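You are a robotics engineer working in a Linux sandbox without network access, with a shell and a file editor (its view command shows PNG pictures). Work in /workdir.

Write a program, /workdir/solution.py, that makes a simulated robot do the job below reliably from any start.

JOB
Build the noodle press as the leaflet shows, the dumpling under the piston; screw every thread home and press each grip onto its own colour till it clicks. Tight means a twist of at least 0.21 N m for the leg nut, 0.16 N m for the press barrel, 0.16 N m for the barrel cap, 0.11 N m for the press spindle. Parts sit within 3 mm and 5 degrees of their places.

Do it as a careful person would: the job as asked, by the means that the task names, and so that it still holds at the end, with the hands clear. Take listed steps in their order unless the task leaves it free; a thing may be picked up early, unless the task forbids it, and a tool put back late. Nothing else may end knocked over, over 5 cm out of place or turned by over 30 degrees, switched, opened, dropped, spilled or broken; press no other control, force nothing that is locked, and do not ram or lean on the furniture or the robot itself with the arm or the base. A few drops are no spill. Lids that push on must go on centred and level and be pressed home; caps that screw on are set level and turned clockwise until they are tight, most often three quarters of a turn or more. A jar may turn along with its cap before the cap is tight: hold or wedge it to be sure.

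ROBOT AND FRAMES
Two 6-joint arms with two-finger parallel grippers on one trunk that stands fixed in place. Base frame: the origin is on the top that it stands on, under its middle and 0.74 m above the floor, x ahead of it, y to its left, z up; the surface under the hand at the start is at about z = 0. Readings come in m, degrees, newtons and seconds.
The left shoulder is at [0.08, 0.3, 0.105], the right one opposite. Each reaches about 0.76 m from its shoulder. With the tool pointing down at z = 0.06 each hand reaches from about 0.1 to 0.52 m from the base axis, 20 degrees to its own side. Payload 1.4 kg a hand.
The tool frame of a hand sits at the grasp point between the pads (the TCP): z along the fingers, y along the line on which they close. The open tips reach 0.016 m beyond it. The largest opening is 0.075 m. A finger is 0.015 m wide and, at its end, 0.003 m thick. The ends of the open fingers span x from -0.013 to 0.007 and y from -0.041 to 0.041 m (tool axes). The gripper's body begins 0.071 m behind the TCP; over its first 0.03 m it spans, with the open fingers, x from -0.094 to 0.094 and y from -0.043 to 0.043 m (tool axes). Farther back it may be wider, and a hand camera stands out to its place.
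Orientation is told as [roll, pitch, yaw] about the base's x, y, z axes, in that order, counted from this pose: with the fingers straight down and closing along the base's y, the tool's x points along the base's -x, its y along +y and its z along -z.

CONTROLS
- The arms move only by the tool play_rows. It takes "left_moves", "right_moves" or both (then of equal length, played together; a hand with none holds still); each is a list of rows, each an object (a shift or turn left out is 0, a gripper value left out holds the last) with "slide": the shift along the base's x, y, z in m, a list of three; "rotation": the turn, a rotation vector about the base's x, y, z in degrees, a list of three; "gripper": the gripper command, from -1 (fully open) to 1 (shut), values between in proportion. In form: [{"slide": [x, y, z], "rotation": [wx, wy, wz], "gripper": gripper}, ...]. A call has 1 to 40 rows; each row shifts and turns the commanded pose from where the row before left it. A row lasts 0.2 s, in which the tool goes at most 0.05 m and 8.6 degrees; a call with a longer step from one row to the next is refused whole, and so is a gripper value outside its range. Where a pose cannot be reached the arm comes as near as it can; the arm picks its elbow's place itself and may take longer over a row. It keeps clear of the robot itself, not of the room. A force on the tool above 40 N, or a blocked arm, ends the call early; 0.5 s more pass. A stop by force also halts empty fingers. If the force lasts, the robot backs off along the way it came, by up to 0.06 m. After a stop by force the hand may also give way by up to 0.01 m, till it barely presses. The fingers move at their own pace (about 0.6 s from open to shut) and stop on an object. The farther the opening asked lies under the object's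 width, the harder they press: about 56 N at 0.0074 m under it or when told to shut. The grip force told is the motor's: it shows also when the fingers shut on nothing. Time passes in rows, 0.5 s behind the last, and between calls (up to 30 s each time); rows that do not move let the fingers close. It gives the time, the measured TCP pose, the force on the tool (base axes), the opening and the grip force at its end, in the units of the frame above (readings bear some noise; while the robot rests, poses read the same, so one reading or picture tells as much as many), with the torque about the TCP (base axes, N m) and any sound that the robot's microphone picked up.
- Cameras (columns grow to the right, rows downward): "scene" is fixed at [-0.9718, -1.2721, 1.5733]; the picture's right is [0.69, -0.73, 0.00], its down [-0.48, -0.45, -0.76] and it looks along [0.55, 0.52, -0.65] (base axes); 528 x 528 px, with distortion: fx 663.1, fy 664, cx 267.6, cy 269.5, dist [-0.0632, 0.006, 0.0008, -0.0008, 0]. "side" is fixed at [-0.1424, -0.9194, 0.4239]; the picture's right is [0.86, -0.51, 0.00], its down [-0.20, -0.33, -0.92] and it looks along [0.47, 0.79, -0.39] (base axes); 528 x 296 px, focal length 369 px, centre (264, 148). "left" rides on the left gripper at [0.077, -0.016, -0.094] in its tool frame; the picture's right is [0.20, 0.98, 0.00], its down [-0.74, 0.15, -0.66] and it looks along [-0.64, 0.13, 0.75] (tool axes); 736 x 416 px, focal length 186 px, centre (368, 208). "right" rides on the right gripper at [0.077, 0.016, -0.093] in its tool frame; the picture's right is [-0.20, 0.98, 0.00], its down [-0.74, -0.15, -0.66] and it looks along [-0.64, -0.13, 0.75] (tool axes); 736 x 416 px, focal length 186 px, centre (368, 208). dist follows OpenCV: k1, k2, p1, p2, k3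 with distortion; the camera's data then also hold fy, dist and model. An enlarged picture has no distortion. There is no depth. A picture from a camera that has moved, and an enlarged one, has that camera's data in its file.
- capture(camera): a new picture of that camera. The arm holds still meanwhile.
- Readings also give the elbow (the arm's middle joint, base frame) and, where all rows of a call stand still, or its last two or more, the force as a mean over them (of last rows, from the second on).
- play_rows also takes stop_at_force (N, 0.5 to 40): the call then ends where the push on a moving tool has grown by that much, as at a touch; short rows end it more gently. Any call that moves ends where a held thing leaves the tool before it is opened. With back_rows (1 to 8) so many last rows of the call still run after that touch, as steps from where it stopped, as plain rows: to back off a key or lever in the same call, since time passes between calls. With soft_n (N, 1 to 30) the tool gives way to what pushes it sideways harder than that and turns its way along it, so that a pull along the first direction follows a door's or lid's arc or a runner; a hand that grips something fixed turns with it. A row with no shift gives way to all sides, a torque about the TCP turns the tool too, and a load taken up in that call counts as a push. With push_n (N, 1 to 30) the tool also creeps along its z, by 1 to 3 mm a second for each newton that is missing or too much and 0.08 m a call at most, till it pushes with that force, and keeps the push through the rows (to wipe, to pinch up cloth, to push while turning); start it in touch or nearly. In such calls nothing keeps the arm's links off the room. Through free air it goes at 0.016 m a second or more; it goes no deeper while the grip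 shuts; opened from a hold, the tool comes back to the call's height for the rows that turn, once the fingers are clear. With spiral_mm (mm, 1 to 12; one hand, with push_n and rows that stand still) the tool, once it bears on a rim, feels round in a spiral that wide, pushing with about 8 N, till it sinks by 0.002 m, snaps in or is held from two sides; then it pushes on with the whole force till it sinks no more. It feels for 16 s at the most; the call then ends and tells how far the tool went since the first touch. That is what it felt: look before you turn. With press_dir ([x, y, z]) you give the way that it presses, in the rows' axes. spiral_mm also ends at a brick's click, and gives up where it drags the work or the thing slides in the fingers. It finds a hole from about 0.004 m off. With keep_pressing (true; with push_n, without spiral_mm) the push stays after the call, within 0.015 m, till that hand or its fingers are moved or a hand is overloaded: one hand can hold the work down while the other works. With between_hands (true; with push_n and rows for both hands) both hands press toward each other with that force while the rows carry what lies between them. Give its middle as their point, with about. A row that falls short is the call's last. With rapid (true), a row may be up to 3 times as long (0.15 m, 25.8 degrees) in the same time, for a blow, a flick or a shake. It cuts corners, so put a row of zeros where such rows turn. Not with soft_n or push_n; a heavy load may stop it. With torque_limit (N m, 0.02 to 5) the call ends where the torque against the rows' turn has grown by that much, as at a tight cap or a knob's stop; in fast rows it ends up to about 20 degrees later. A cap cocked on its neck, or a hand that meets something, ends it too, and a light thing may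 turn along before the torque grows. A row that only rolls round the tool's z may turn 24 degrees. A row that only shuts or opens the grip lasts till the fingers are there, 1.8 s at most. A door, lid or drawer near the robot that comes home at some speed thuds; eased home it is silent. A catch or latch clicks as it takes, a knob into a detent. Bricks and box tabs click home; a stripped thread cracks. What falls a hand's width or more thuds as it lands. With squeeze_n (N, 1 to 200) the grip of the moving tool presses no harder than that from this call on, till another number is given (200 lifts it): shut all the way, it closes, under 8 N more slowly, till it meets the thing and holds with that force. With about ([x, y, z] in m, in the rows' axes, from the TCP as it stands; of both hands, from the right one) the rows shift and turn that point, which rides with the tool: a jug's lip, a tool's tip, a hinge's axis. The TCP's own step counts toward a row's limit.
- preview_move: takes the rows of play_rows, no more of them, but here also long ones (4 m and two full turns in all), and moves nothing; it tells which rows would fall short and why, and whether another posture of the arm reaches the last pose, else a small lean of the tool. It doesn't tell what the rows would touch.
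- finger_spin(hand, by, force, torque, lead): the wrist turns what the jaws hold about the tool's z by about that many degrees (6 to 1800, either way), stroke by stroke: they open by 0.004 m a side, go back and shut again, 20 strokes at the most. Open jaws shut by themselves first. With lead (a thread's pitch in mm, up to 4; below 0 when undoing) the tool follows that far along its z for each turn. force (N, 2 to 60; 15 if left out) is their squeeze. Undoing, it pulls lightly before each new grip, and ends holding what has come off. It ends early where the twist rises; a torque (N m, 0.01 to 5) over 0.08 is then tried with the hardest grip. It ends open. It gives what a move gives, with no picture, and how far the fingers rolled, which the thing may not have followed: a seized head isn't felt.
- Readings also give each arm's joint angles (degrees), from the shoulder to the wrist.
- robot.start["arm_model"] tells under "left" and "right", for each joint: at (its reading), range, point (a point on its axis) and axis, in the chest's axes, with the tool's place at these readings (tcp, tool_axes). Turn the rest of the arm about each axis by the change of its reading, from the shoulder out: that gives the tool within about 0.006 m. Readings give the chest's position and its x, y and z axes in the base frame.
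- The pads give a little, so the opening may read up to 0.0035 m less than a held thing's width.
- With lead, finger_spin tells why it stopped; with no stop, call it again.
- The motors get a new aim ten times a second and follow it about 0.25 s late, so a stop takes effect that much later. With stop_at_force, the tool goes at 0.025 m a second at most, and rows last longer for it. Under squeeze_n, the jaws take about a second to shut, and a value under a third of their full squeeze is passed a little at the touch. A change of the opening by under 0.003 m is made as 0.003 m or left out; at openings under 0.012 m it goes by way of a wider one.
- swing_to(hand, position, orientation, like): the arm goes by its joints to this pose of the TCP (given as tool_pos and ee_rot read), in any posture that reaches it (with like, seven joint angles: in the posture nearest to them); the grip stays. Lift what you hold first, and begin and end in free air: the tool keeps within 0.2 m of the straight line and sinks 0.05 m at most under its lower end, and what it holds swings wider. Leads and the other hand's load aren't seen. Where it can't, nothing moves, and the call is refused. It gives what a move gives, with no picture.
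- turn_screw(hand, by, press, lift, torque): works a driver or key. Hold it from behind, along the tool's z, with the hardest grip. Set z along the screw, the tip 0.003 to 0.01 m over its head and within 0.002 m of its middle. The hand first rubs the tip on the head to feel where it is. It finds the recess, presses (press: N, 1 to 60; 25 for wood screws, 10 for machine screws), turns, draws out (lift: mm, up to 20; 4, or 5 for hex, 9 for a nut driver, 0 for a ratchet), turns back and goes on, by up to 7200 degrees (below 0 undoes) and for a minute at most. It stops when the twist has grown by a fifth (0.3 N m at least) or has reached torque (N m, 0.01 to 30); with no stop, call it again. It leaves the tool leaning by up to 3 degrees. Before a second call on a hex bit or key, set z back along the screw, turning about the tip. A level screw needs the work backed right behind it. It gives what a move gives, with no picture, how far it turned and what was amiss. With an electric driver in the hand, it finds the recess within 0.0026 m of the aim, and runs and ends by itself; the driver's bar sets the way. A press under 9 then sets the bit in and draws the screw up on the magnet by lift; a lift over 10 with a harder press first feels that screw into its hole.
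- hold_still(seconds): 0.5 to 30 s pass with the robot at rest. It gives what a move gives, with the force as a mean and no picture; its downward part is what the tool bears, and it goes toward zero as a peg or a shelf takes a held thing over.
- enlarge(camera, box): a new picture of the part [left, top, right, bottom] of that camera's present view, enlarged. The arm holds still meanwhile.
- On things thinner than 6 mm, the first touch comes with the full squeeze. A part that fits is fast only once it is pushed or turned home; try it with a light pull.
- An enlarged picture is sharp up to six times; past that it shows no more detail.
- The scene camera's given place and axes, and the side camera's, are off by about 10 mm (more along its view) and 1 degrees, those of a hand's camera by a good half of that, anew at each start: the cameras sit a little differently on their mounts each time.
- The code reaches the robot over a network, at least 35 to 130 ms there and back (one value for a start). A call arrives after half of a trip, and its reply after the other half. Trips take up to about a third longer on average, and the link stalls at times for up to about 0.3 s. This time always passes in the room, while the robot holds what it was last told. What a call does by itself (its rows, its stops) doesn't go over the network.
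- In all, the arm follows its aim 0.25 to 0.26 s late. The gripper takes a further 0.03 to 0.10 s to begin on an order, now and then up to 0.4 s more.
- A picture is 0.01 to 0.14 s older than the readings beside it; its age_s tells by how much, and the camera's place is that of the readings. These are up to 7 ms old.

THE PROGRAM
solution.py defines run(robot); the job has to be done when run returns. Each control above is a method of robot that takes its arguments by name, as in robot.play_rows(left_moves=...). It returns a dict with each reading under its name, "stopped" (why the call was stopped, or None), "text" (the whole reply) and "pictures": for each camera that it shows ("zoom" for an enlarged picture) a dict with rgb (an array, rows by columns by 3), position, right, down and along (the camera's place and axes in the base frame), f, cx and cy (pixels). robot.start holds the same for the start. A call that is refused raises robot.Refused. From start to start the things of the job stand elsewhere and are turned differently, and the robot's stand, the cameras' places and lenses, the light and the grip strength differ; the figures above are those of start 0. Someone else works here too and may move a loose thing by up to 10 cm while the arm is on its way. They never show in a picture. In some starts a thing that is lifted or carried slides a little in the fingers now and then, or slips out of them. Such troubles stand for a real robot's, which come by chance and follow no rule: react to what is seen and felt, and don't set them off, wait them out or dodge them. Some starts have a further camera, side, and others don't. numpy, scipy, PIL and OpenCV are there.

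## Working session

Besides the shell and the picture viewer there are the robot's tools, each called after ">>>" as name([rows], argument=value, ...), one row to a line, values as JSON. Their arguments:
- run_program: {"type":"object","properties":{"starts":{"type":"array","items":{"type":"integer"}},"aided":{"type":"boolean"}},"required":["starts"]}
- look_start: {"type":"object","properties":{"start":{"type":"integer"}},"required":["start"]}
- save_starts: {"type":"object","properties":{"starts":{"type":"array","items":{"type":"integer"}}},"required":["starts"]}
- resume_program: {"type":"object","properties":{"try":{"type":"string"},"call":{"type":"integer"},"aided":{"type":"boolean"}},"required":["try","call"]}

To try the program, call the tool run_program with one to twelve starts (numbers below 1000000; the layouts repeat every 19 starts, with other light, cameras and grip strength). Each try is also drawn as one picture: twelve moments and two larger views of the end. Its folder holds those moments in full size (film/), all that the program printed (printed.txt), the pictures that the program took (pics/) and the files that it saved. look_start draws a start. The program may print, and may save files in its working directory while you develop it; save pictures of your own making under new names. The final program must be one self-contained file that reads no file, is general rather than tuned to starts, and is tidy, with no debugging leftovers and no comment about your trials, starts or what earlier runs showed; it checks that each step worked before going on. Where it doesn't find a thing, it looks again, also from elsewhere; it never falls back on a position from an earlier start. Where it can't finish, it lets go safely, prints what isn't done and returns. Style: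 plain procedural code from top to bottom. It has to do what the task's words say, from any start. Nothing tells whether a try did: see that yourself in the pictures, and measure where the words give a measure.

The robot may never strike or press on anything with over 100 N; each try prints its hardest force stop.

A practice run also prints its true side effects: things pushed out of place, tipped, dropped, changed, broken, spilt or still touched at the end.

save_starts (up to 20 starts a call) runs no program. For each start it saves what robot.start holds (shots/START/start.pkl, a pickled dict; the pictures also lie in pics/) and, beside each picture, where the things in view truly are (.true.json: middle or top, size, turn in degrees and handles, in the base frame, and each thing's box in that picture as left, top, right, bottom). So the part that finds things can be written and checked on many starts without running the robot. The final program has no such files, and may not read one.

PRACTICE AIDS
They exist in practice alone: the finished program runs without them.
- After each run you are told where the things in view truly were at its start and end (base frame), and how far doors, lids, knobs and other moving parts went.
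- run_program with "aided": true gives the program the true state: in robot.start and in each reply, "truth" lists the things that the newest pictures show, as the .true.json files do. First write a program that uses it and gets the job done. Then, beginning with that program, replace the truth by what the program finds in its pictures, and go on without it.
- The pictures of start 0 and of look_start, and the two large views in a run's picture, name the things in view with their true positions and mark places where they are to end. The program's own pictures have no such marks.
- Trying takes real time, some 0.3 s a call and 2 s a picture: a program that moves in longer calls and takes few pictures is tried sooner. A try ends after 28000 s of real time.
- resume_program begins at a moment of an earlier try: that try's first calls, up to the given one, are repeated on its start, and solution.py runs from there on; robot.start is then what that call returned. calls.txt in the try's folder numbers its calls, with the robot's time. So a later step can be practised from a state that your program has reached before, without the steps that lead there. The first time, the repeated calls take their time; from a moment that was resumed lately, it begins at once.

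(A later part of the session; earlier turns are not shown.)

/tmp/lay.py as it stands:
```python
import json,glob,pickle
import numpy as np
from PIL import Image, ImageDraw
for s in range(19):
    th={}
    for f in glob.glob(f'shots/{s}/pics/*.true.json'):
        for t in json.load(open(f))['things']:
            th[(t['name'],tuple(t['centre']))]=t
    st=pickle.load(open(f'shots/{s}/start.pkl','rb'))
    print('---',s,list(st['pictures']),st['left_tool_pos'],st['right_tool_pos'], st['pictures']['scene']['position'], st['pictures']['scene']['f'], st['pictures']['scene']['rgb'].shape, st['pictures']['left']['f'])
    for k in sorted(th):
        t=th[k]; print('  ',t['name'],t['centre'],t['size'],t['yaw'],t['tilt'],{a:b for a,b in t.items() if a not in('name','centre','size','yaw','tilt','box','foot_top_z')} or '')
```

>>> run_program(starts=[11])

```text
start 11: the program ran to its end; ended at 1 s after 10 calls; force stops 0; side effects: none; picture: runs/003_start11/film.png
truly, at the start (base frame, m): press base middle [0.365, -0.27, 0.018], turned 178.0 degrees; noodle dish middle [0.146, 0.163, 0.014], turned -179.0 degrees; press leg middle [0.474, -0.433, 0.054], turned -110.0 degrees; press leg middle [0.457, -0.48, 0.054], turned -110.0 degrees; press leg middle [0.44, -0.528, 0.054], turned -110.0 degrees; press top plate middle [0.316, -0.014, 0.009], turned -88.0 degrees; noodle die middle [0.146, -0.131, 0.008], turned -150.0 degrees; rice dumpling middle [0.499, -0.094, 0.018], turned 168.0 degrees; press piston middle [0.207, -0.332, 0.015], turned 112.0 degrees; leg nut middle [0.201, -0.203, 0.007], turned 9.0 degrees; leg nut middle [0.272, -0.568, 0.007], turned -146.0 degrees; leg nut middle [0.238, -0.51, 0.007], turned -97.0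 degrees; press barrel middle [0.407, 0.195, 0.039], turned 148.0 degrees; barrel cap middle [0.316, -0.484, 0.014], turned -44.0 degrees; press spindle middle [0.42, -0.584, 0.046], turned -20.0 degrees; red spindle grip middle [0.127, -0.588, 0.011], turned -117.0 degrees
truly, at the end (base frame, m): press base middle [0.365, -0.27, 0.018], turned 178.0 degrees; noodle dish middle [0.146, 0.163, 0.014], turned -179.0 degrees; press leg middle [0.474, -0.433, 0.054], turned -110.0 degrees; press leg middle [0.457, -0.48, 0.054], turned -110.0 degrees; press leg middle [0.44, -0.528, 0.054], turned -110.0 degrees; press top plate middle [0.316, -0.014, 0.009], turned -88.0 degrees; noodle die middle [0.146, -0.131, 0.008], turned -150.0 degrees; rice dumpling middle [0.499, -0.094, 0.018], turned 168.0 degrees; press piston middle [0.207, -0.332, 0.015], turned 112.0 degrees; leg nut middle [0.201, -0.203, 0.007], turned 9.0 degrees; leg nut middle [0.272, -0.568, 0.007], turned -146.0 degrees; leg nut middle [0.238, -0.51, 0.007], turned -97.0 degrees; press barrel middle [0.407, 0.195, 0.039], turned 148.0 degrees; barrel cap middle [0.316, -0.484, 0.014], turned -44.0 degrees; press spindle middle [0.42, -0.584, 0.046], turned -20.0 degrees; red spindle grip middle [0.127, -0.588, 0.011], turned -117.0 degrees
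```

View /workdir/pics/all2.png

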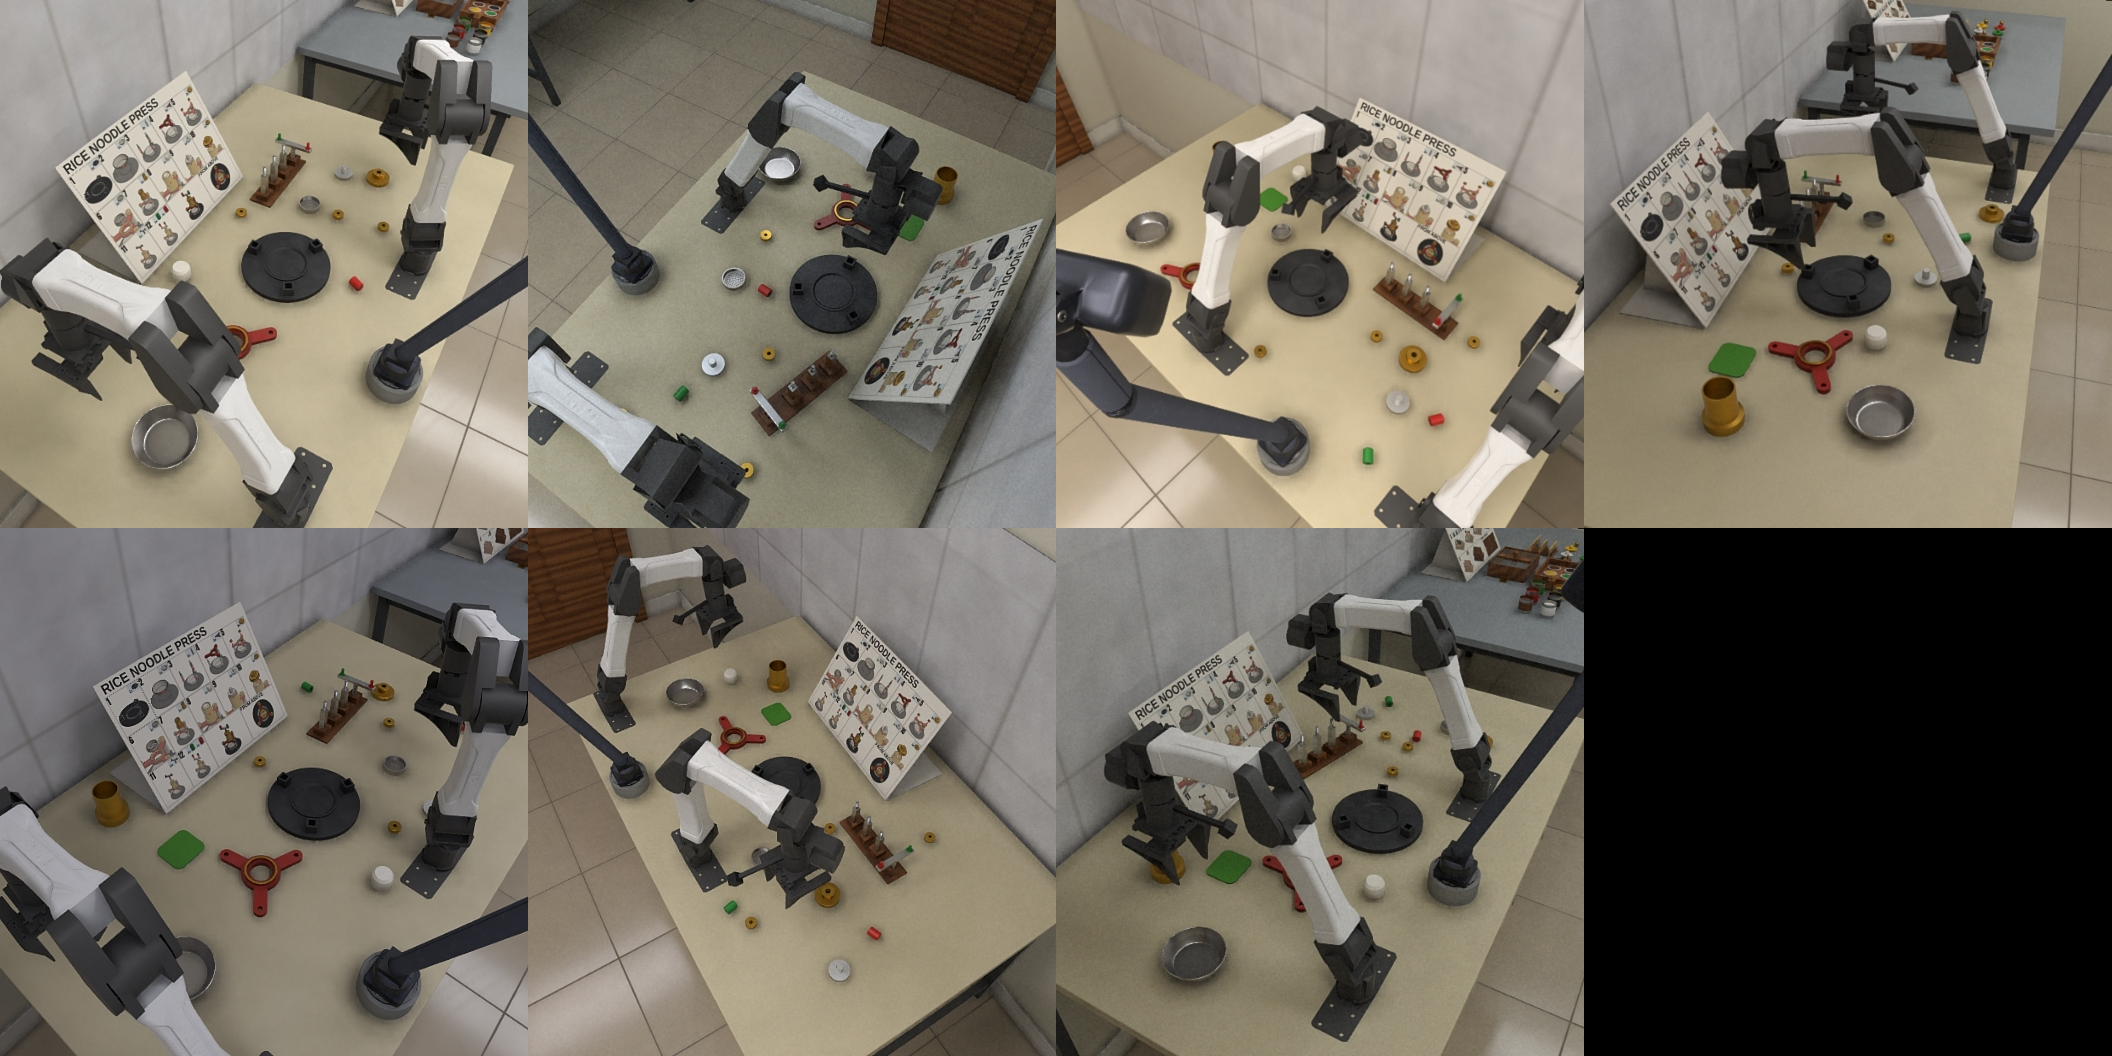

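```bash
cd /workdir; python3 - <<'EOF'
from PIL import Image
W=Image.new('RGB',(528*3,528*3))
for i in range(9):
    W.paste(Image.open(f'/workdir/runs/003_start11/pics/{i+1:03d}_zoom.png').convert('RGB'),((i%3)*528,(i//3)*528))
W.save('/workdir/pics/leaf.png')
EOF
```

```text
(no output)
```

View /workdir/pics/leaf.png

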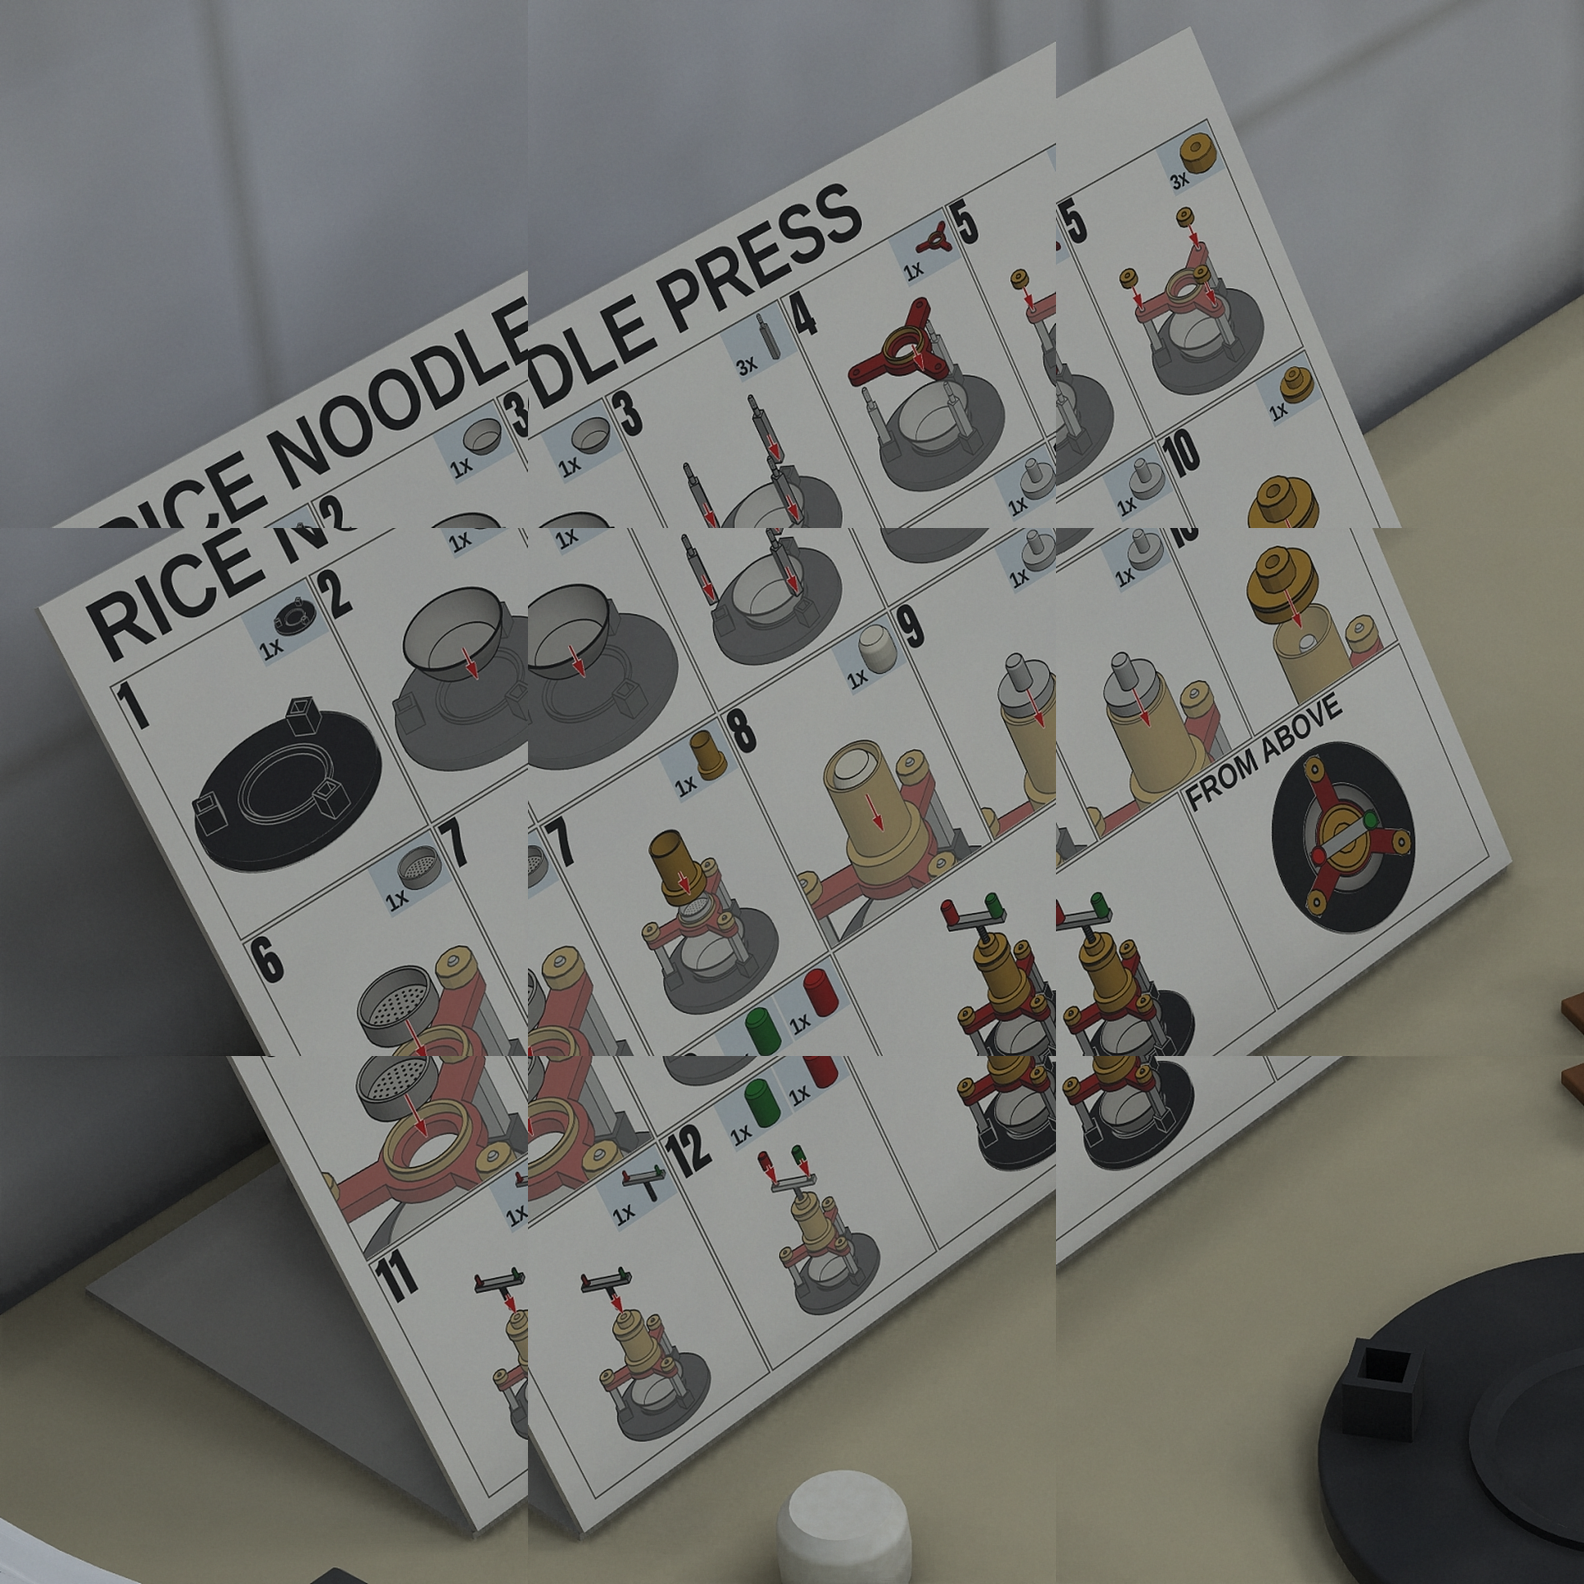

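```bash
cd /workdir
cat > solution.py <<'EOF'
import numpy as np, time, os, sys, pickle
def run(robot):
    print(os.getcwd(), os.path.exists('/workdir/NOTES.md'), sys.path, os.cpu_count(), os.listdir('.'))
    def show(tag, f):
        t=time.time(); r=f(); print('==',tag, round(time.time()-t,2)); print(r['text']); print([k for k in r if k not in robot.start], list(r.get('pictures',{}))); return r
    show('prev', lambda: robot.preview_move(right_moves=[{'slide':[0,0,0.12]}]))
    show('prev', lambda: robot.preview_move(right_moves=[{'slide':[-0.1,0,0.03]}]))
    show('up', lambda: robot.play_rows(right_moves=[{'slide':[-0.02,0,0.005]}]*5))
    show('hold', lambda: robot.hold_still(seconds=2))
    show('cap', lambda: robot.capture(camera='right'))
    show('up', lambda: robot.play_rows(right_moves=[{'slide':[0,0,0.002],'rotation':[0,-1,0]}]*40))
    show('hold', lambda: robot.hold_still(seconds=10))
    show('cap', lambda: robot.capture(camera='right'))
    show('swing', lambda: robot.swing_to(hand='right', position=[0.3,-0.3,0.16], orientation=[0,0,60]))
    for i in range(12):
        r=robot.play_rows(right_moves=[{'slide':[0.001,0,0]}]); print(r['t'],r['right_tool_pos'],r['right_ee_rot'],r['right_joint angles'],r['right_wrist_force'])
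    for i in range(12):
        r=robot.play_rows(right_moves=[{'slide':[-0.001,0,0]}]); print(r['t'],r['right_tool_pos'],r['right_ee_rot'],r['right_joint angles'],r['right_wrist_force'])
    for i in range(4):
        r=robot.play_rows(right_moves=[{'slide':[0,0,0]}]); print(r['t'],r['right_tool_pos'],r['right_ee_rot'],r['right_joint angles'],r['right_wrist_force'])
    show('grip', lambda: robot.play_rows(right_moves=[{'gripper':1}]))
    show('cap', lambda: robot.capture(camera='right'))
    show('spin', lambda: robot.finger_spin(hand='right', by=180, force=10, lead=2))
EOF
```

```text
(no output)
```

>>> run_program(starts=[0])

```text
start 0: the program ran to its end; ended at 50 s after 40 calls; force stops 0; side effects: none; picture: runs/004_start0/film.png
truly, at the start (base frame, m): press base middle [0.271, -0.11, 0.018], turned -90.0 degrees; noodle dish middle [0.197, 0.315, 0.014], turned 89.0 degrees; press leg middle [0.377, -0.289, 0.054], turned -90.0 degrees; press leg middle [0.377, -0.339, 0.054], turned -90.0 degrees; press leg middle [0.377, -0.389, 0.054], turned -90.0 degrees; press top plate middle [0.161, 0.113, 0.009], turned -107.0 degrees; noodle die middle [0.176, -0.401, 0.008], turned -166.0 degrees; rice dumpling middle [0.484, 0.149, 0.02], turned 95.0 degrees; press piston middle [0.246, -0.279, 0.015], turned -157.0 degrees; leg nut middle [0.416, -0.161, 0.007], turned 70.0 degrees; leg nut middle [0.004, -0.213, 0.007], turned 132.0 degrees; leg nut middle [0.032, -0.11, 0.007], turned -141.0 degrees; press barrel middle [0.343, 0.299, 0.039], turned 100.0 degrees; barrel cap middle [0.2, -0.536, 0.014], turned -172.0 degrees; press spindle middle [0.377, -0.449, 0.046], turned 0.0 degrees; red spindle grip middle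 [0.272, -0.39, 0.011], turned -85.0 degrees
truly, at the end (base frame, m): press base middle [0.271, -0.11, 0.018], turned -90.0 degrees; noodle dish middle [0.197, 0.315, 0.014], turned 89.0 degrees; press leg middle [0.377, -0.289, 0.054], turned -90.0 degrees; press leg middle [0.377, -0.339, 0.054], turned -90.0 degrees; press leg middle [0.377, -0.389, 0.054], turned -90.0 degrees; press top plate middle [0.161, 0.113, 0.009], turned -107.0 degrees; noodle die middle [0.176, -0.401, 0.008], turned -166.0 degrees; rice dumpling middle [0.484, 0.149, 0.02], turned 95.0 degrees; press piston middle [0.246, -0.279, 0.015], turned -157.0 degrees; leg nut middle [0.416, -0.161, 0.007], turned 70.0 degrees; leg nut middle [0.004, -0.213, 0.007], turned 132.0 degrees; leg nut middle [0.032, -0.11, 0.007], turned -141.0 degrees; press barrel middle [0.343, 0.299, 0.039], turned 100.0 degrees; barrel cap middle [0.2, -0.536, 0.014], turned -172.0 degrees; press spindle middle [0.377, -0.449, 0.046], turned 0.0 degrees; red spindle grip middle [0.272, -0.39, 0.011], turned -85.0 degrees
.9] [8.4, -0.8, 0.0, 97.5, 83.1, 89.8, -51.5] [2.8, 0.2, 1.6]
43.7 [0.3016, -0.2988, 0.1592] [0.0, -0.3, 59.8] [8.3, -1.0, 0.0, 97.7, 83.1, 89.8, -51.5] [2.9, -0.4, 1.5]
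44.5 [0.3015, -0.2988, 0.1592] [0.0, -0.3, 59.8] [8.3, -1.0, 0.0, 97.7, 83.1, 89.8, -51.5] [2.1, 0.0, 1.1]
45.2 [0.3015, -0.2988, 0.1592] [0.0, -0.3, 59.8] [8.3, -1.0, 0.0, 97.7, 83.1, 89.8, -51.5] [1.7, -0.4, 2.6]
46.0 [0.3015, -0.2989, 0.1592] [0.0, -0.3, 59.8] [8.3, -1.0, 0.0, 97.7, 83.1, 89.8, -51.5] [1.6, 0.0, 1.1]
46.8 [0.3014, -0.2989, 0.1592] [0.0, -0.3, 59.8] [8.3, -1.0, 0.0, 97.7, 83.1, 89.8, -51.5] [1.7, 0.6, 0.9]
== grip 0.49
t: 48.0
left_tool_pos: [0.3996, 0.2966, 0.1159]
left_ee_rot: [-0.5, -0.4, 0.5]
left_wrist_force: [-0.1, -0.7, 0.2]
left_mean force: [0.05, -0.25, -0.06]
left_ft_torque: [0.02, -0.01, -0.04]
left_finger_gap: 0.075
left_finger_force: 0.1
left_joint angles: [0.2, 24.6, 0.0, 76.6, 78.4, 89.5, 0.8]
left_elbow: [0.1899, 0.299, 0.3451]
right_tool_pos: [0.3006, -0.2997, 0.1592]
right_ee_rot: [0.1, -0.3, 59.7]
right_wrist_force: [2.5, 0.6, 1.6]
right_mean force: [1.74, 0.17, 0.92]
right_ft_torque: [0.02, 0.01, -0.04]
right_finger_gap: 0.0
right_finger_force: 42.9
right_joint angles: [8.1, -1.2, 0.0, 97.9, 83.1, 89.7, -51.6]
right_elbow: [0.0741, -0.298, 0.3689]
right joints allow a turn about the tool's z of: [180.0, -60.0]
chest position: [0.0001, -0.0, 0.1051]
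chest axes: [[1.0, 0.0, 0.0], [0.0, 1.0, 0.0], [0.0, 0.0, 1.0]]
['left_mean force', 'right_mean force', "right joints allow a turn about the tool's z of"] []
== cap 0.44
taken
['taken'] ['right']
== spin 1.01
t: 50.2
left_tool_pos: [0.3996, 0.2966, 0.1159]
left_ee_rot: [-0.5, -0.4, 0.5]
left_wrist_force: [-0.6, 0.0, -0.3]
left_mean force: [-0.26, -0.02, -0.01]
left_ft_torque: [0.01, -0.02, -0.01]
left_finger_gap: 0.075
left_finger_force: 0.0
left_joint angles: [0.2, 24.6, 0.0, 76.6, 78.4, 89.5, 0.8]
left_elbow: [0.1899, 0.299, 0.3451]
right_tool_pos: [0.3005, -0.2998, 0.1592]
right_ee_rot: [0.1, -0.3, 59.7]
right_wrist_force: [1.7, 0.5, 1.1]
right_mean force: [2.43, 0.54, 1.18]
right_ft_torque: [-0.03, -0.02, -0.02]
right_finger_gap: 0.0
right_finger_force: 43.5
right_joint angles: [8.1, -1.2, 0.0, 98.0, 83.1, 89.7, -51.6]
right_elbow: [0.0741, -0.298, 0.3689]
chest position: [0.0001, -0.0, 0.1051]
chest axes: [[1.0, 0.0, 0.0], [0.0, 1.0, 0.0], [0.0, 0.0, 1.0]]
fingers rolled: 0.0
strokes: 0
stopped: the jaws are shut, and hold nothing
['left_mean force', 'right_mean force', 'fingers rolled', 'strokes'] []
```

```bash
cd /workdir; grep -v '^left_\|^chest' runs/004_start0/printed.txt
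```

```text
== prev 0.12
right hand would fall short: row 1 (row 1: joint 4 at its end (1 is at the shoulder); short by 0.095 m and 0.0 degrees; no clear posture reaches the last pose from here; it does with the tool turned by [21.0, -21.0, 0.0] degrees about the base axes)
['right hand would fall short'] []
== prev 0.08
every row is in reach
['every row is in reach'] []
== up 0.78
t: 1.7
right_tool_pos: [0.3022, -0.2967, 0.1541]
right_ee_rot: [0.5, -0.5, -0.4]
right_wrist_force: [1.6, -0.4, 1.8]
right_ft_torque: [0.03, -0.04, -0.01]
right_finger_gap: 0.075
right_finger_force: 0.0
right_joint angles: [0.3, 2.8, 0.0, 95.0, 81.6, 89.5, 0.8]
right_elbow: [0.093, -0.3001, 0.3691]
right joints allow a turn about the tool's z of: [120.0, -120.0]
["right joints allow a turn about the tool's z of"] []
== hold 1.0
t: 4.3
right_tool_pos: [0.3016, -0.2964, 0.1539]
right_ee_rot: [0.5, -0.4, -0.4]
right_wrist_force: [1.6, 0.8, 0.0]
right_mean force: [1.6, -0.05, 0.19]
right_ft_torque: [0.01, 0.0, 0.01]
right_finger_gap: 0.075
right_finger_force: 0.1
right_joint angles: [0.4, 2.8, 0.0, 95.1, 81.7, 89.5, 0.8]
right_elbow: [0.093, -0.3001, 0.3691]
['left_mean force', 'right_mean force'] []
== cap 0.57
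taken
['taken'] ['right']
== up 3.98
t: 13.0
right_tool_pos: [0.2971, -0.2957, 0.2342]
right_ee_rot: [0.9, -39.6, -0.4]
right_wrist_force: [1.1, -0.8, 2.4]
right_ft_torque: [0.04, 0.06, -0.01]
right_finger_gap: 0.075
right_finger_force: 0.0
right_joint angles: [0.7, -29.1, 0.0, 106.5, 62.9, 89.8, 0.8]
right_elbow: [-0.0478, -0.301, 0.3359]
right joints allow a turn about the tool's z of: [130.0, -130.0]
["right joints allow a turn about the tool's z of"] []
== hold 4.63
t: 23.6
right_tool_pos: [0.2973, -0.2957, 0.234]
right_ee_rot: [0.9, -39.6, -0.4]
right_wrist_force: [0.3, 0.9, 0.6]
right_mean force: [0.86, -0.17, 1.4]
right_ft_torque: [-0.01, 0.04, 0.02]
right_finger_gap: 0.075
right_finger_force: 0.0
right_joint angles: [0.7, -29.1, 0.0, 106.6, 62.8, 89.8, 0.8]
right_elbow: [-0.0478, -0.301, 0.3359]
['left_mean force', 'right_mean force'] []
== cap 0.6
taken
['taken'] ['right']
== swing 0.63
t: 24.8
right_tool_pos: [0.3043, -0.2973, 0.1595]
right_ee_rot: [-1.2, -1.5, 56.6]
right_wrist_force: [-1.3, -0.4, -1.3]
right_ft_torque: [0.01, 0.01, -0.01]
right_finger_gap: 0.075
right_finger_force: 0.0
right_joint angles: [8.2, -1.5, 0.0, 98.1, 81.5, 89.7, -48.4]
right_elbow: [0.0729, -0.2979, 0.3689]
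[] []
25.5 [0.3007, -0.299, 0.1592] [-0.1, -0.4, 59.5] [8.2, -1.2, 0.0, 97.9, 83.0, 89.7, -51.2] [-3.3, -0.5, -2.7]
26.3 [0.3021, -0.2993, 0.1599] [-0.1, -0.4, 59.5] [8.2, -1.0, 0.0, 97.6, 83.0, 89.7, -51.3] [-3.2, 0.3, -2.2]
27.1 [0.3023, -0.2987, 0.1592] [0.0, -0.3, 59.6] [8.2, -0.8, 0.0, 97.6, 83.0, 89.7, -51.3] [-2.9, -0.6, -1.2]
27.9 [0.3036, -0.299, 0.1597] [-0.1, -0.4, 59.5] [8.2, -0.6, 0.0, 97.3, 83.1, 89.7, -51.3] [-3.2, -0.8, -1.7]
28.7 [0.3044, -0.2992, 0.1591] [0.0, -0.3, 59.5] [8.1, -0.4, 0.0, 97.1, 83.0, 89.7, -51.4] [-2.1, -0.2, -2.3]
29.5 [0.3054, -0.2992, 0.1597] [-0.1, -0.4, 59.5] [8.0, -0.2, 0.0, 96.8, 83.1, 89.7, -51.5] [-2.1, 0.1, -2.2]
30.3 [0.3064, -0.2994, 0.1596] [0.0, -0.3, 59.5] [8.0, 0.0, 0.0, 96.7, 83.1, 89.7, -51.5] [-2.9, 0.2, -1.4]
31.1 [0.3077, -0.299, 0.1597] [-0.1, -0.4, 59.5] [8.0, 0.3, 0.0, 96.4, 83.1, 89.7, -51.5] [-2.7, 0.4, -1.9]
31.9 [0.308, -0.299, 0.1596] [0.0, -0.4, 59.5] [8.0, 0.4, 0.0, 96.3, 83.1, 89.7, -51.5] [-2.4, -0.4, -1.1]
32.7 [0.3095, -0.2988, 0.1591] [0.0, -0.3, 59.6] [8.1, 0.8, 0.0, 96.0, 83.1, 89.7, -51.5] [-2.7, -0.5, -1.9]
33.4 [0.3108, -0.2987, 0.1597] [-0.1, -0.4, 59.5] [8.0, 0.9, 0.0, 95.7, 83.1, 89.7, -51.5] [-2.9, -0.2, -2.3]
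34.2 [0.3114, -0.2988, 0.1594] [0.0, -0.3, 59.5] [8.0, 1.2, 0.0, 95.6, 83.1, 89.8, -51.5] [-1.8, -0.2, -1.7]
35.0 [0.3113, -0.2988, 0.1595] [0.0, -0.3, 59.5] [8.0, 1.1, 0.0, 95.6, 83.1, 89.8, -51.5] [-2.0, 0.3, -1.9]
35.8 [0.3111, -0.2987, 0.1597] [0.0, -0.3, 59.6] [8.0, 1.1, 0.0, 95.6, 83.1, 89.8, -51.5] [2.7, 0.3, 0.6]
36.6 [0.3096, -0.2985, 0.1599] [-0.1, -0.4, 59.6] [8.1, 0.7, 0.0, 95.9, 83.1, 89.8, -51.5] [2.2, -0.3, 1.6]
37.4 [0.3091, -0.2985, 0.1598] [0.0, -0.3, 59.7] [8.1, 0.6, 0.0, 96.0, 83.1, 89.8, -51.5] [2.6, 0.5, -0.2]
38.2 [0.3077, -0.2992, 0.1592] [0.0, -0.3, 59.6] [8.0, 0.4, 0.0, 96.4, 83.1, 89.8, -51.6] [2.3, 0.2, 1.9]
39.0 [0.3069, -0.2987, 0.1594] [0.0, -0.3, 59.7] [8.1, 0.2, 0.0, 96.5, 83.1, 89.8, -51.5] [2.7, 0.5, 2.0]
39.7 [0.3062, -0.2987, 0.1597] [0.0, -0.3, 59.7] [8.2, 0.0, 0.0, 96.7, 83.1, 89.8, -51.5] [2.1, 0.2, 0.8]
40.5 [0.3048, -0.2983, 0.1591] [0.1, -0.3, 59.8] [8.3, -0.2, 0.0, 97.0, 83.1, 89.8, -51.5] [1.9, 0.4, 1.6]
41.3 [0.3045, -0.2985, 0.1594] [0.0, -0.3, 59.8] [8.3, -0.3, 0.0, 97.0, 83.1, 89.8, -51.5] [2.2, 0.3, 1.7]
42.1 [0.3033, -0.2986, 0.1591] [0.1, -0.3, 59.8] [8.3, -0.6, 0.0, 97.4, 83.1, 89.8, -51.5] [2.0, 0.7, 1.0]
42.9 [0.3022, -0.2986, 0.1595] [0.0, -0.3, 59.9] [8.4, -0.8, 0.0, 97.5, 83.1, 89.8, -51.5] [2.8, 0.2, 1.6]
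43.7 [0.3016, -0.2988, 0.1592] [0.0, -0.3, 59.8] [8.3, -1.0, 0.0, 97.7, 83.1, 89.8, -51.5] [2.9, -0.4, 1.5]
44.5 [0.3015, -0.2988, 0.1592] [0.0, -0.3, 59.8] [8.3, -1.0, 0.0, 97.7, 83.1, 89.8, -51.5] [2.1, 0.0, 1.1]
45.2 [0.3015, -0.2988, 0.1592] [0.0, -0.3, 59.8] [8.3, -1.0, 0.0, 97.7, 83.1, 89.8, -51.5] [1.7, -0.4, 2.6]
46.0 [0.3015, -0.2989, 0.1592] [0.0, -0.3, 59.8] [8.3, -1.0, 0.0, 97.7, 83.1, 89.8, -51.5] [1.6, 0.0, 1.1]
46.8 [0.3014, -0.2989, 0.1592] [0.0, -0.3, 59.8] [8.3, -1.0, 0.0, 97.7, 83.1, 89.8, -51.5] [1.7, 0.6, 0.9]
== grip 0.49
t: 48.0
right_tool_pos: [0.3006, -0.2997, 0.1592]
right_ee_rot: [0.1, -0.3, 59.7]
right_wrist_force: [2.5, 0.6, 1.6]
right_mean force: [1.74, 0.17, 0.92]
right_ft_torque: [0.02, 0.01, -0.04]
right_finger_gap: 0.0
right_finger_force: 42.9
right_joint angles: [8.1, -1.2, 0.0, 97.9, 83.1, 89.7, -51.6]
right_elbow: [0.0741, -0.298, 0.3689]
right joints allow a turn about the tool's z of: [180.0, -60.0]
['left_mean force', 'right_mean force', "right joints allow a turn about the tool's z of"] []
== cap 0.44
taken
['taken'] ['right']
== spin 1.01
t: 50.2
right_tool_pos: [0.3005, -0.2998, 0.1592]
right_ee_rot: [0.1, -0.3, 59.7]
right_wrist_force: [1.7, 0.5, 1.1]
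right_mean force: [2.43, 0.54, 1.18]
right_ft_torque: [-0.03, -0.02, -0.02]
right_finger_gap: 0.0
right_finger_force: 43.5
right_joint angles: [8.1, -1.2, 0.0, 98.0, 83.1, 89.7, -51.6]
right_elbow: [0.0741, -0.298, 0.3689]
fingers rolled: 0.0
strokes: 0
stopped: the jaws are shut, and hold nothing
['left_mean force', 'right_mean force', 'fingers rolled', 'strokes'] []
```

```bash
mkdir -p /workdir/dev; cd /workdir; cat > dev/kin0.py <<'EOF'
import numpy as np, pickle
from scipy.spatial.transform import Rotation as Rot
IDX=[0,1,3,4,5,6]
def rot(v): return Rot.from_rotvec(v).as_matrix()
def zero_model(m):
    at=np.radians(np.array(m['at'])[IDX]); P=np.array(m['point'])[IDX]+[0,0,0.105]; A=np.array(m['axis'])[IDX]; A/=np.linalg.norm(A,axis=1)[:,None]
    tcp=np.array(m['tcp'])+[0,0,0.105]; R=np.array(m['tool_axes']).T
    q0=np.radians([0,0,90,90,90,0])
    for i in range(6):
        Q=rot(A[i]*(q0[i]-at[i])); p=P[i].copy()
        P[i+1:]=(P[i+1:]-p)@Q.T+p; A[i+1:]=A[i+1:]@Q.T; tcp=Q@(tcp-p)+p; R=Q@R
    return P,A,tcp,R
if __name__=='__main__':
    np.set_printoptions(precision=5,suppress=True)
    for side in('left','right'):
        L=[zero_model(pickle.load(open(f'/workdir/shots/{s}/start.pkl','rb'))['arm_model'][side]) for s in range(19)]
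        for k in range(4):
            print(np.mean([l[k] for l in L],0), np.std([l[k] for l in L],0).max())
    for s in range(0,19,3):
        st=pickle.load(open(f'/workdir/shots/{s}/start.pkl','rb'))
        for side in('left','right'):
            p=st['pictures'][side]; R=Rot.from_euler('xyz',st[side+'_ee_rot'],degrees=True).as_matrix()@np.diag([-1,1,-1])
            m=st['arm_model'][side]; R2=np.array(m['tool_axes']).T
            print(side,np.abs(R-R2).max().round(4), R2.T@(p['position']-st[side+'_tool_pos']), R2.T@p['right'],R2.T@p['down'],R2.T@p['along'], st['chest position'], np.array(m['tcp'])+[0,0,.105]-st[side+'_tool_pos'])
EOF
python3 dev/kin0.py
```

```text
[[0.06    0.3     0.0641 ]
 [0.08    0.29999 0.105  ]
 [0.07998 0.29998 0.36904]
 [0.32498 0.29998 0.42905]
 [0.36449 0.3     0.35502]
 [0.32499 0.29999 0.31975]] 3.651579106118754e-05
[[ 0.       0.      -1.     ]
 [ 0.       1.       0.     ]
 [ 0.       1.      -0.     ]
 [ 0.       1.      -0.     ]
 [ 1.      -0.       0.     ]
 [ 0.00001  0.       1.     ]] 9.374094663024126e-05
[0.28098 0.29999 0.18874] 3.944259914424675e-05
[[-1.      -0.      -0.00001]
 [-0.       0.99998 -0.     ]
 [-0.00001  0.00001 -0.99998]] 9.373898035468285e-05
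[[ 0.06    -0.3      0.0641 ]
 [ 0.07999 -0.29998  0.105  ]
 [ 0.07998 -0.29998  0.36904]
 [ 0.32499 -0.29997  0.42904]
 [ 0.36449 -0.3      0.35504]
 [ 0.32499 -0.3      0.31974]] 3.9835561894669276e-05
[[ 0.       0.       1.     ]
 [ 0.       1.       0.     ]
 [ 0.       1.      -0.     ]
 [ 0.       1.      -0.     ]
 [-1.      -0.       0.00004]
 [-0.00003  0.00001 -1.     ]] 8.82734639862828e-05
[ 0.28098 -0.29998  0.18874] 4.238880431330735e-05
[[-0.99999  0.00002 -0.00003]
 [ 0.00002  0.99999  0.00001]
 [ 0.00003  0.00001 -0.99998]] 9.07736348242388e-05
left 0.0007 [ 0.07767 -0.01691 -0.09214] [ 0.20335  0.97907 -0.00055] [-0.73834  0.15306 -0.65674] [-0.64286  0.13411  0.75406] [0.0001, -0.0, 0.1051] [-0.0001  0.      0.    ]
right 0.0007 [ 0.07649  0.01533 -0.0933 ] [-0.20223  0.97928 -0.00053] [-0.73876 -0.1529  -0.65629] [-0.64281 -0.13243  0.75444] [0.0001, -0.0, 0.1051] [ 0.0003  0.     -0.0001]
left 0.0008 [ 0.07765 -0.01539 -0.0927 ] [ 0.20242  0.97932 -0.00008] [-0.73889  0.15264 -0.65644] [-0.64291  0.13293  0.75447] [-0.0, -0.0001, 0.105] [0.     0.0001 0.    ]
right 0.0008 [ 0.07818  0.0164  -0.09349] [-0.20327  0.97903  0.00014] [-0.73882 -0.15333 -0.65634] [-0.64268 -0.13359  0.7544 ] [-0.0, -0.0001, 0.105] [0. 0. 0.]
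left 0.0004 [ 0.07807 -0.01578 -0.09257] [ 0.20392  0.97898 -0.00002] [-0.73886  0.1538  -0.65599] [-0.64225  0.13373  0.75469] [0.0, -0.0002, 0.105] [0.     0.     0.0002]
right 0.0006 [ 0.0781   0.01599 -0.09339] [-0.20167  0.97949  0.00033] [-0.73933 -0.152   -0.65579] [-0.64225 -0.13266  0.75496] [0.0, -0.0002, 0.105] [0.     0.     0.0001]
left 0.0004 [ 0.0769  -0.01678 -0.09216] [0.20277 0.97918 0.00078] [-0.73732  0.15329 -0.65787] [-0.64429  0.13293  0.75316] [0.0, 0.0, 0.1051] [ 0.     -0.0001 -0.0001]
right 0.0006 [ 0.07651  0.01598 -0.09351] [-0.20255  0.97939  0.00002] [-0.73742 -0.15257 -0.65803] [-0.6443  -0.13328  0.75295] [0.0, 0.0, 0.1051] [ 0.  0. -0.]
left 0.0009 [ 0.07754 -0.01535 -0.09267] [0.20256 0.9793  0.00012] [-0.73871  0.15295 -0.65639] [-0.64282  0.13291  0.75439] [0.0001, -0.0, 0.105] [0.     0.0002 0.    ]
right 0.0007 [ 0.07788  0.01674 -0.0935 ] [-0.20279  0.97922 -0.00008] [-0.73889 -0.15301 -0.65632] [-0.64263 -0.13302  0.75453] [0.0001, -0.0, 0.105] [-0.0001  0.      0.    ]
left 0.0009 [ 0.07745 -0.01573 -0.09214] [0.20343 0.97901 0.00018] [-0.73937  0.15375 -0.65541] [-0.64178  0.13329  0.75514] [-0.0001, -0.0001, 0.1049] [ 0.     -0.0001 -0.0001]
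right 0.0005 [ 0.07814  0.01669 -0.09332] [-0.20193  0.97933  0.00039] [-0.7394  -0.15228 -0.65576] [-0.64232 -0.13272  0.75484] [-0.0001, -0.0001, 0.1049] [-0.0001  0.0001 -0.0001]
left 0.0009 [ 0.07808 -0.01627 -0.09246] [0.20333 0.97905 0.00106] [-0.73859  0.15426 -0.65629] [-0.6426   0.13271  0.75446] [-0.0, -0.0, 0.105] [-0.0001  0.     -0.0001]
right 0.0009 [ 0.07778  0.01537 -0.0935 ] [-0.20249  0.9793   0.00107] [-0.73877 -0.15204 -0.65673] [-0.64303 -0.13369  0.75407] [-0.0, -0.0, 0.105] [0.0002 0.0001 0.    ]
```

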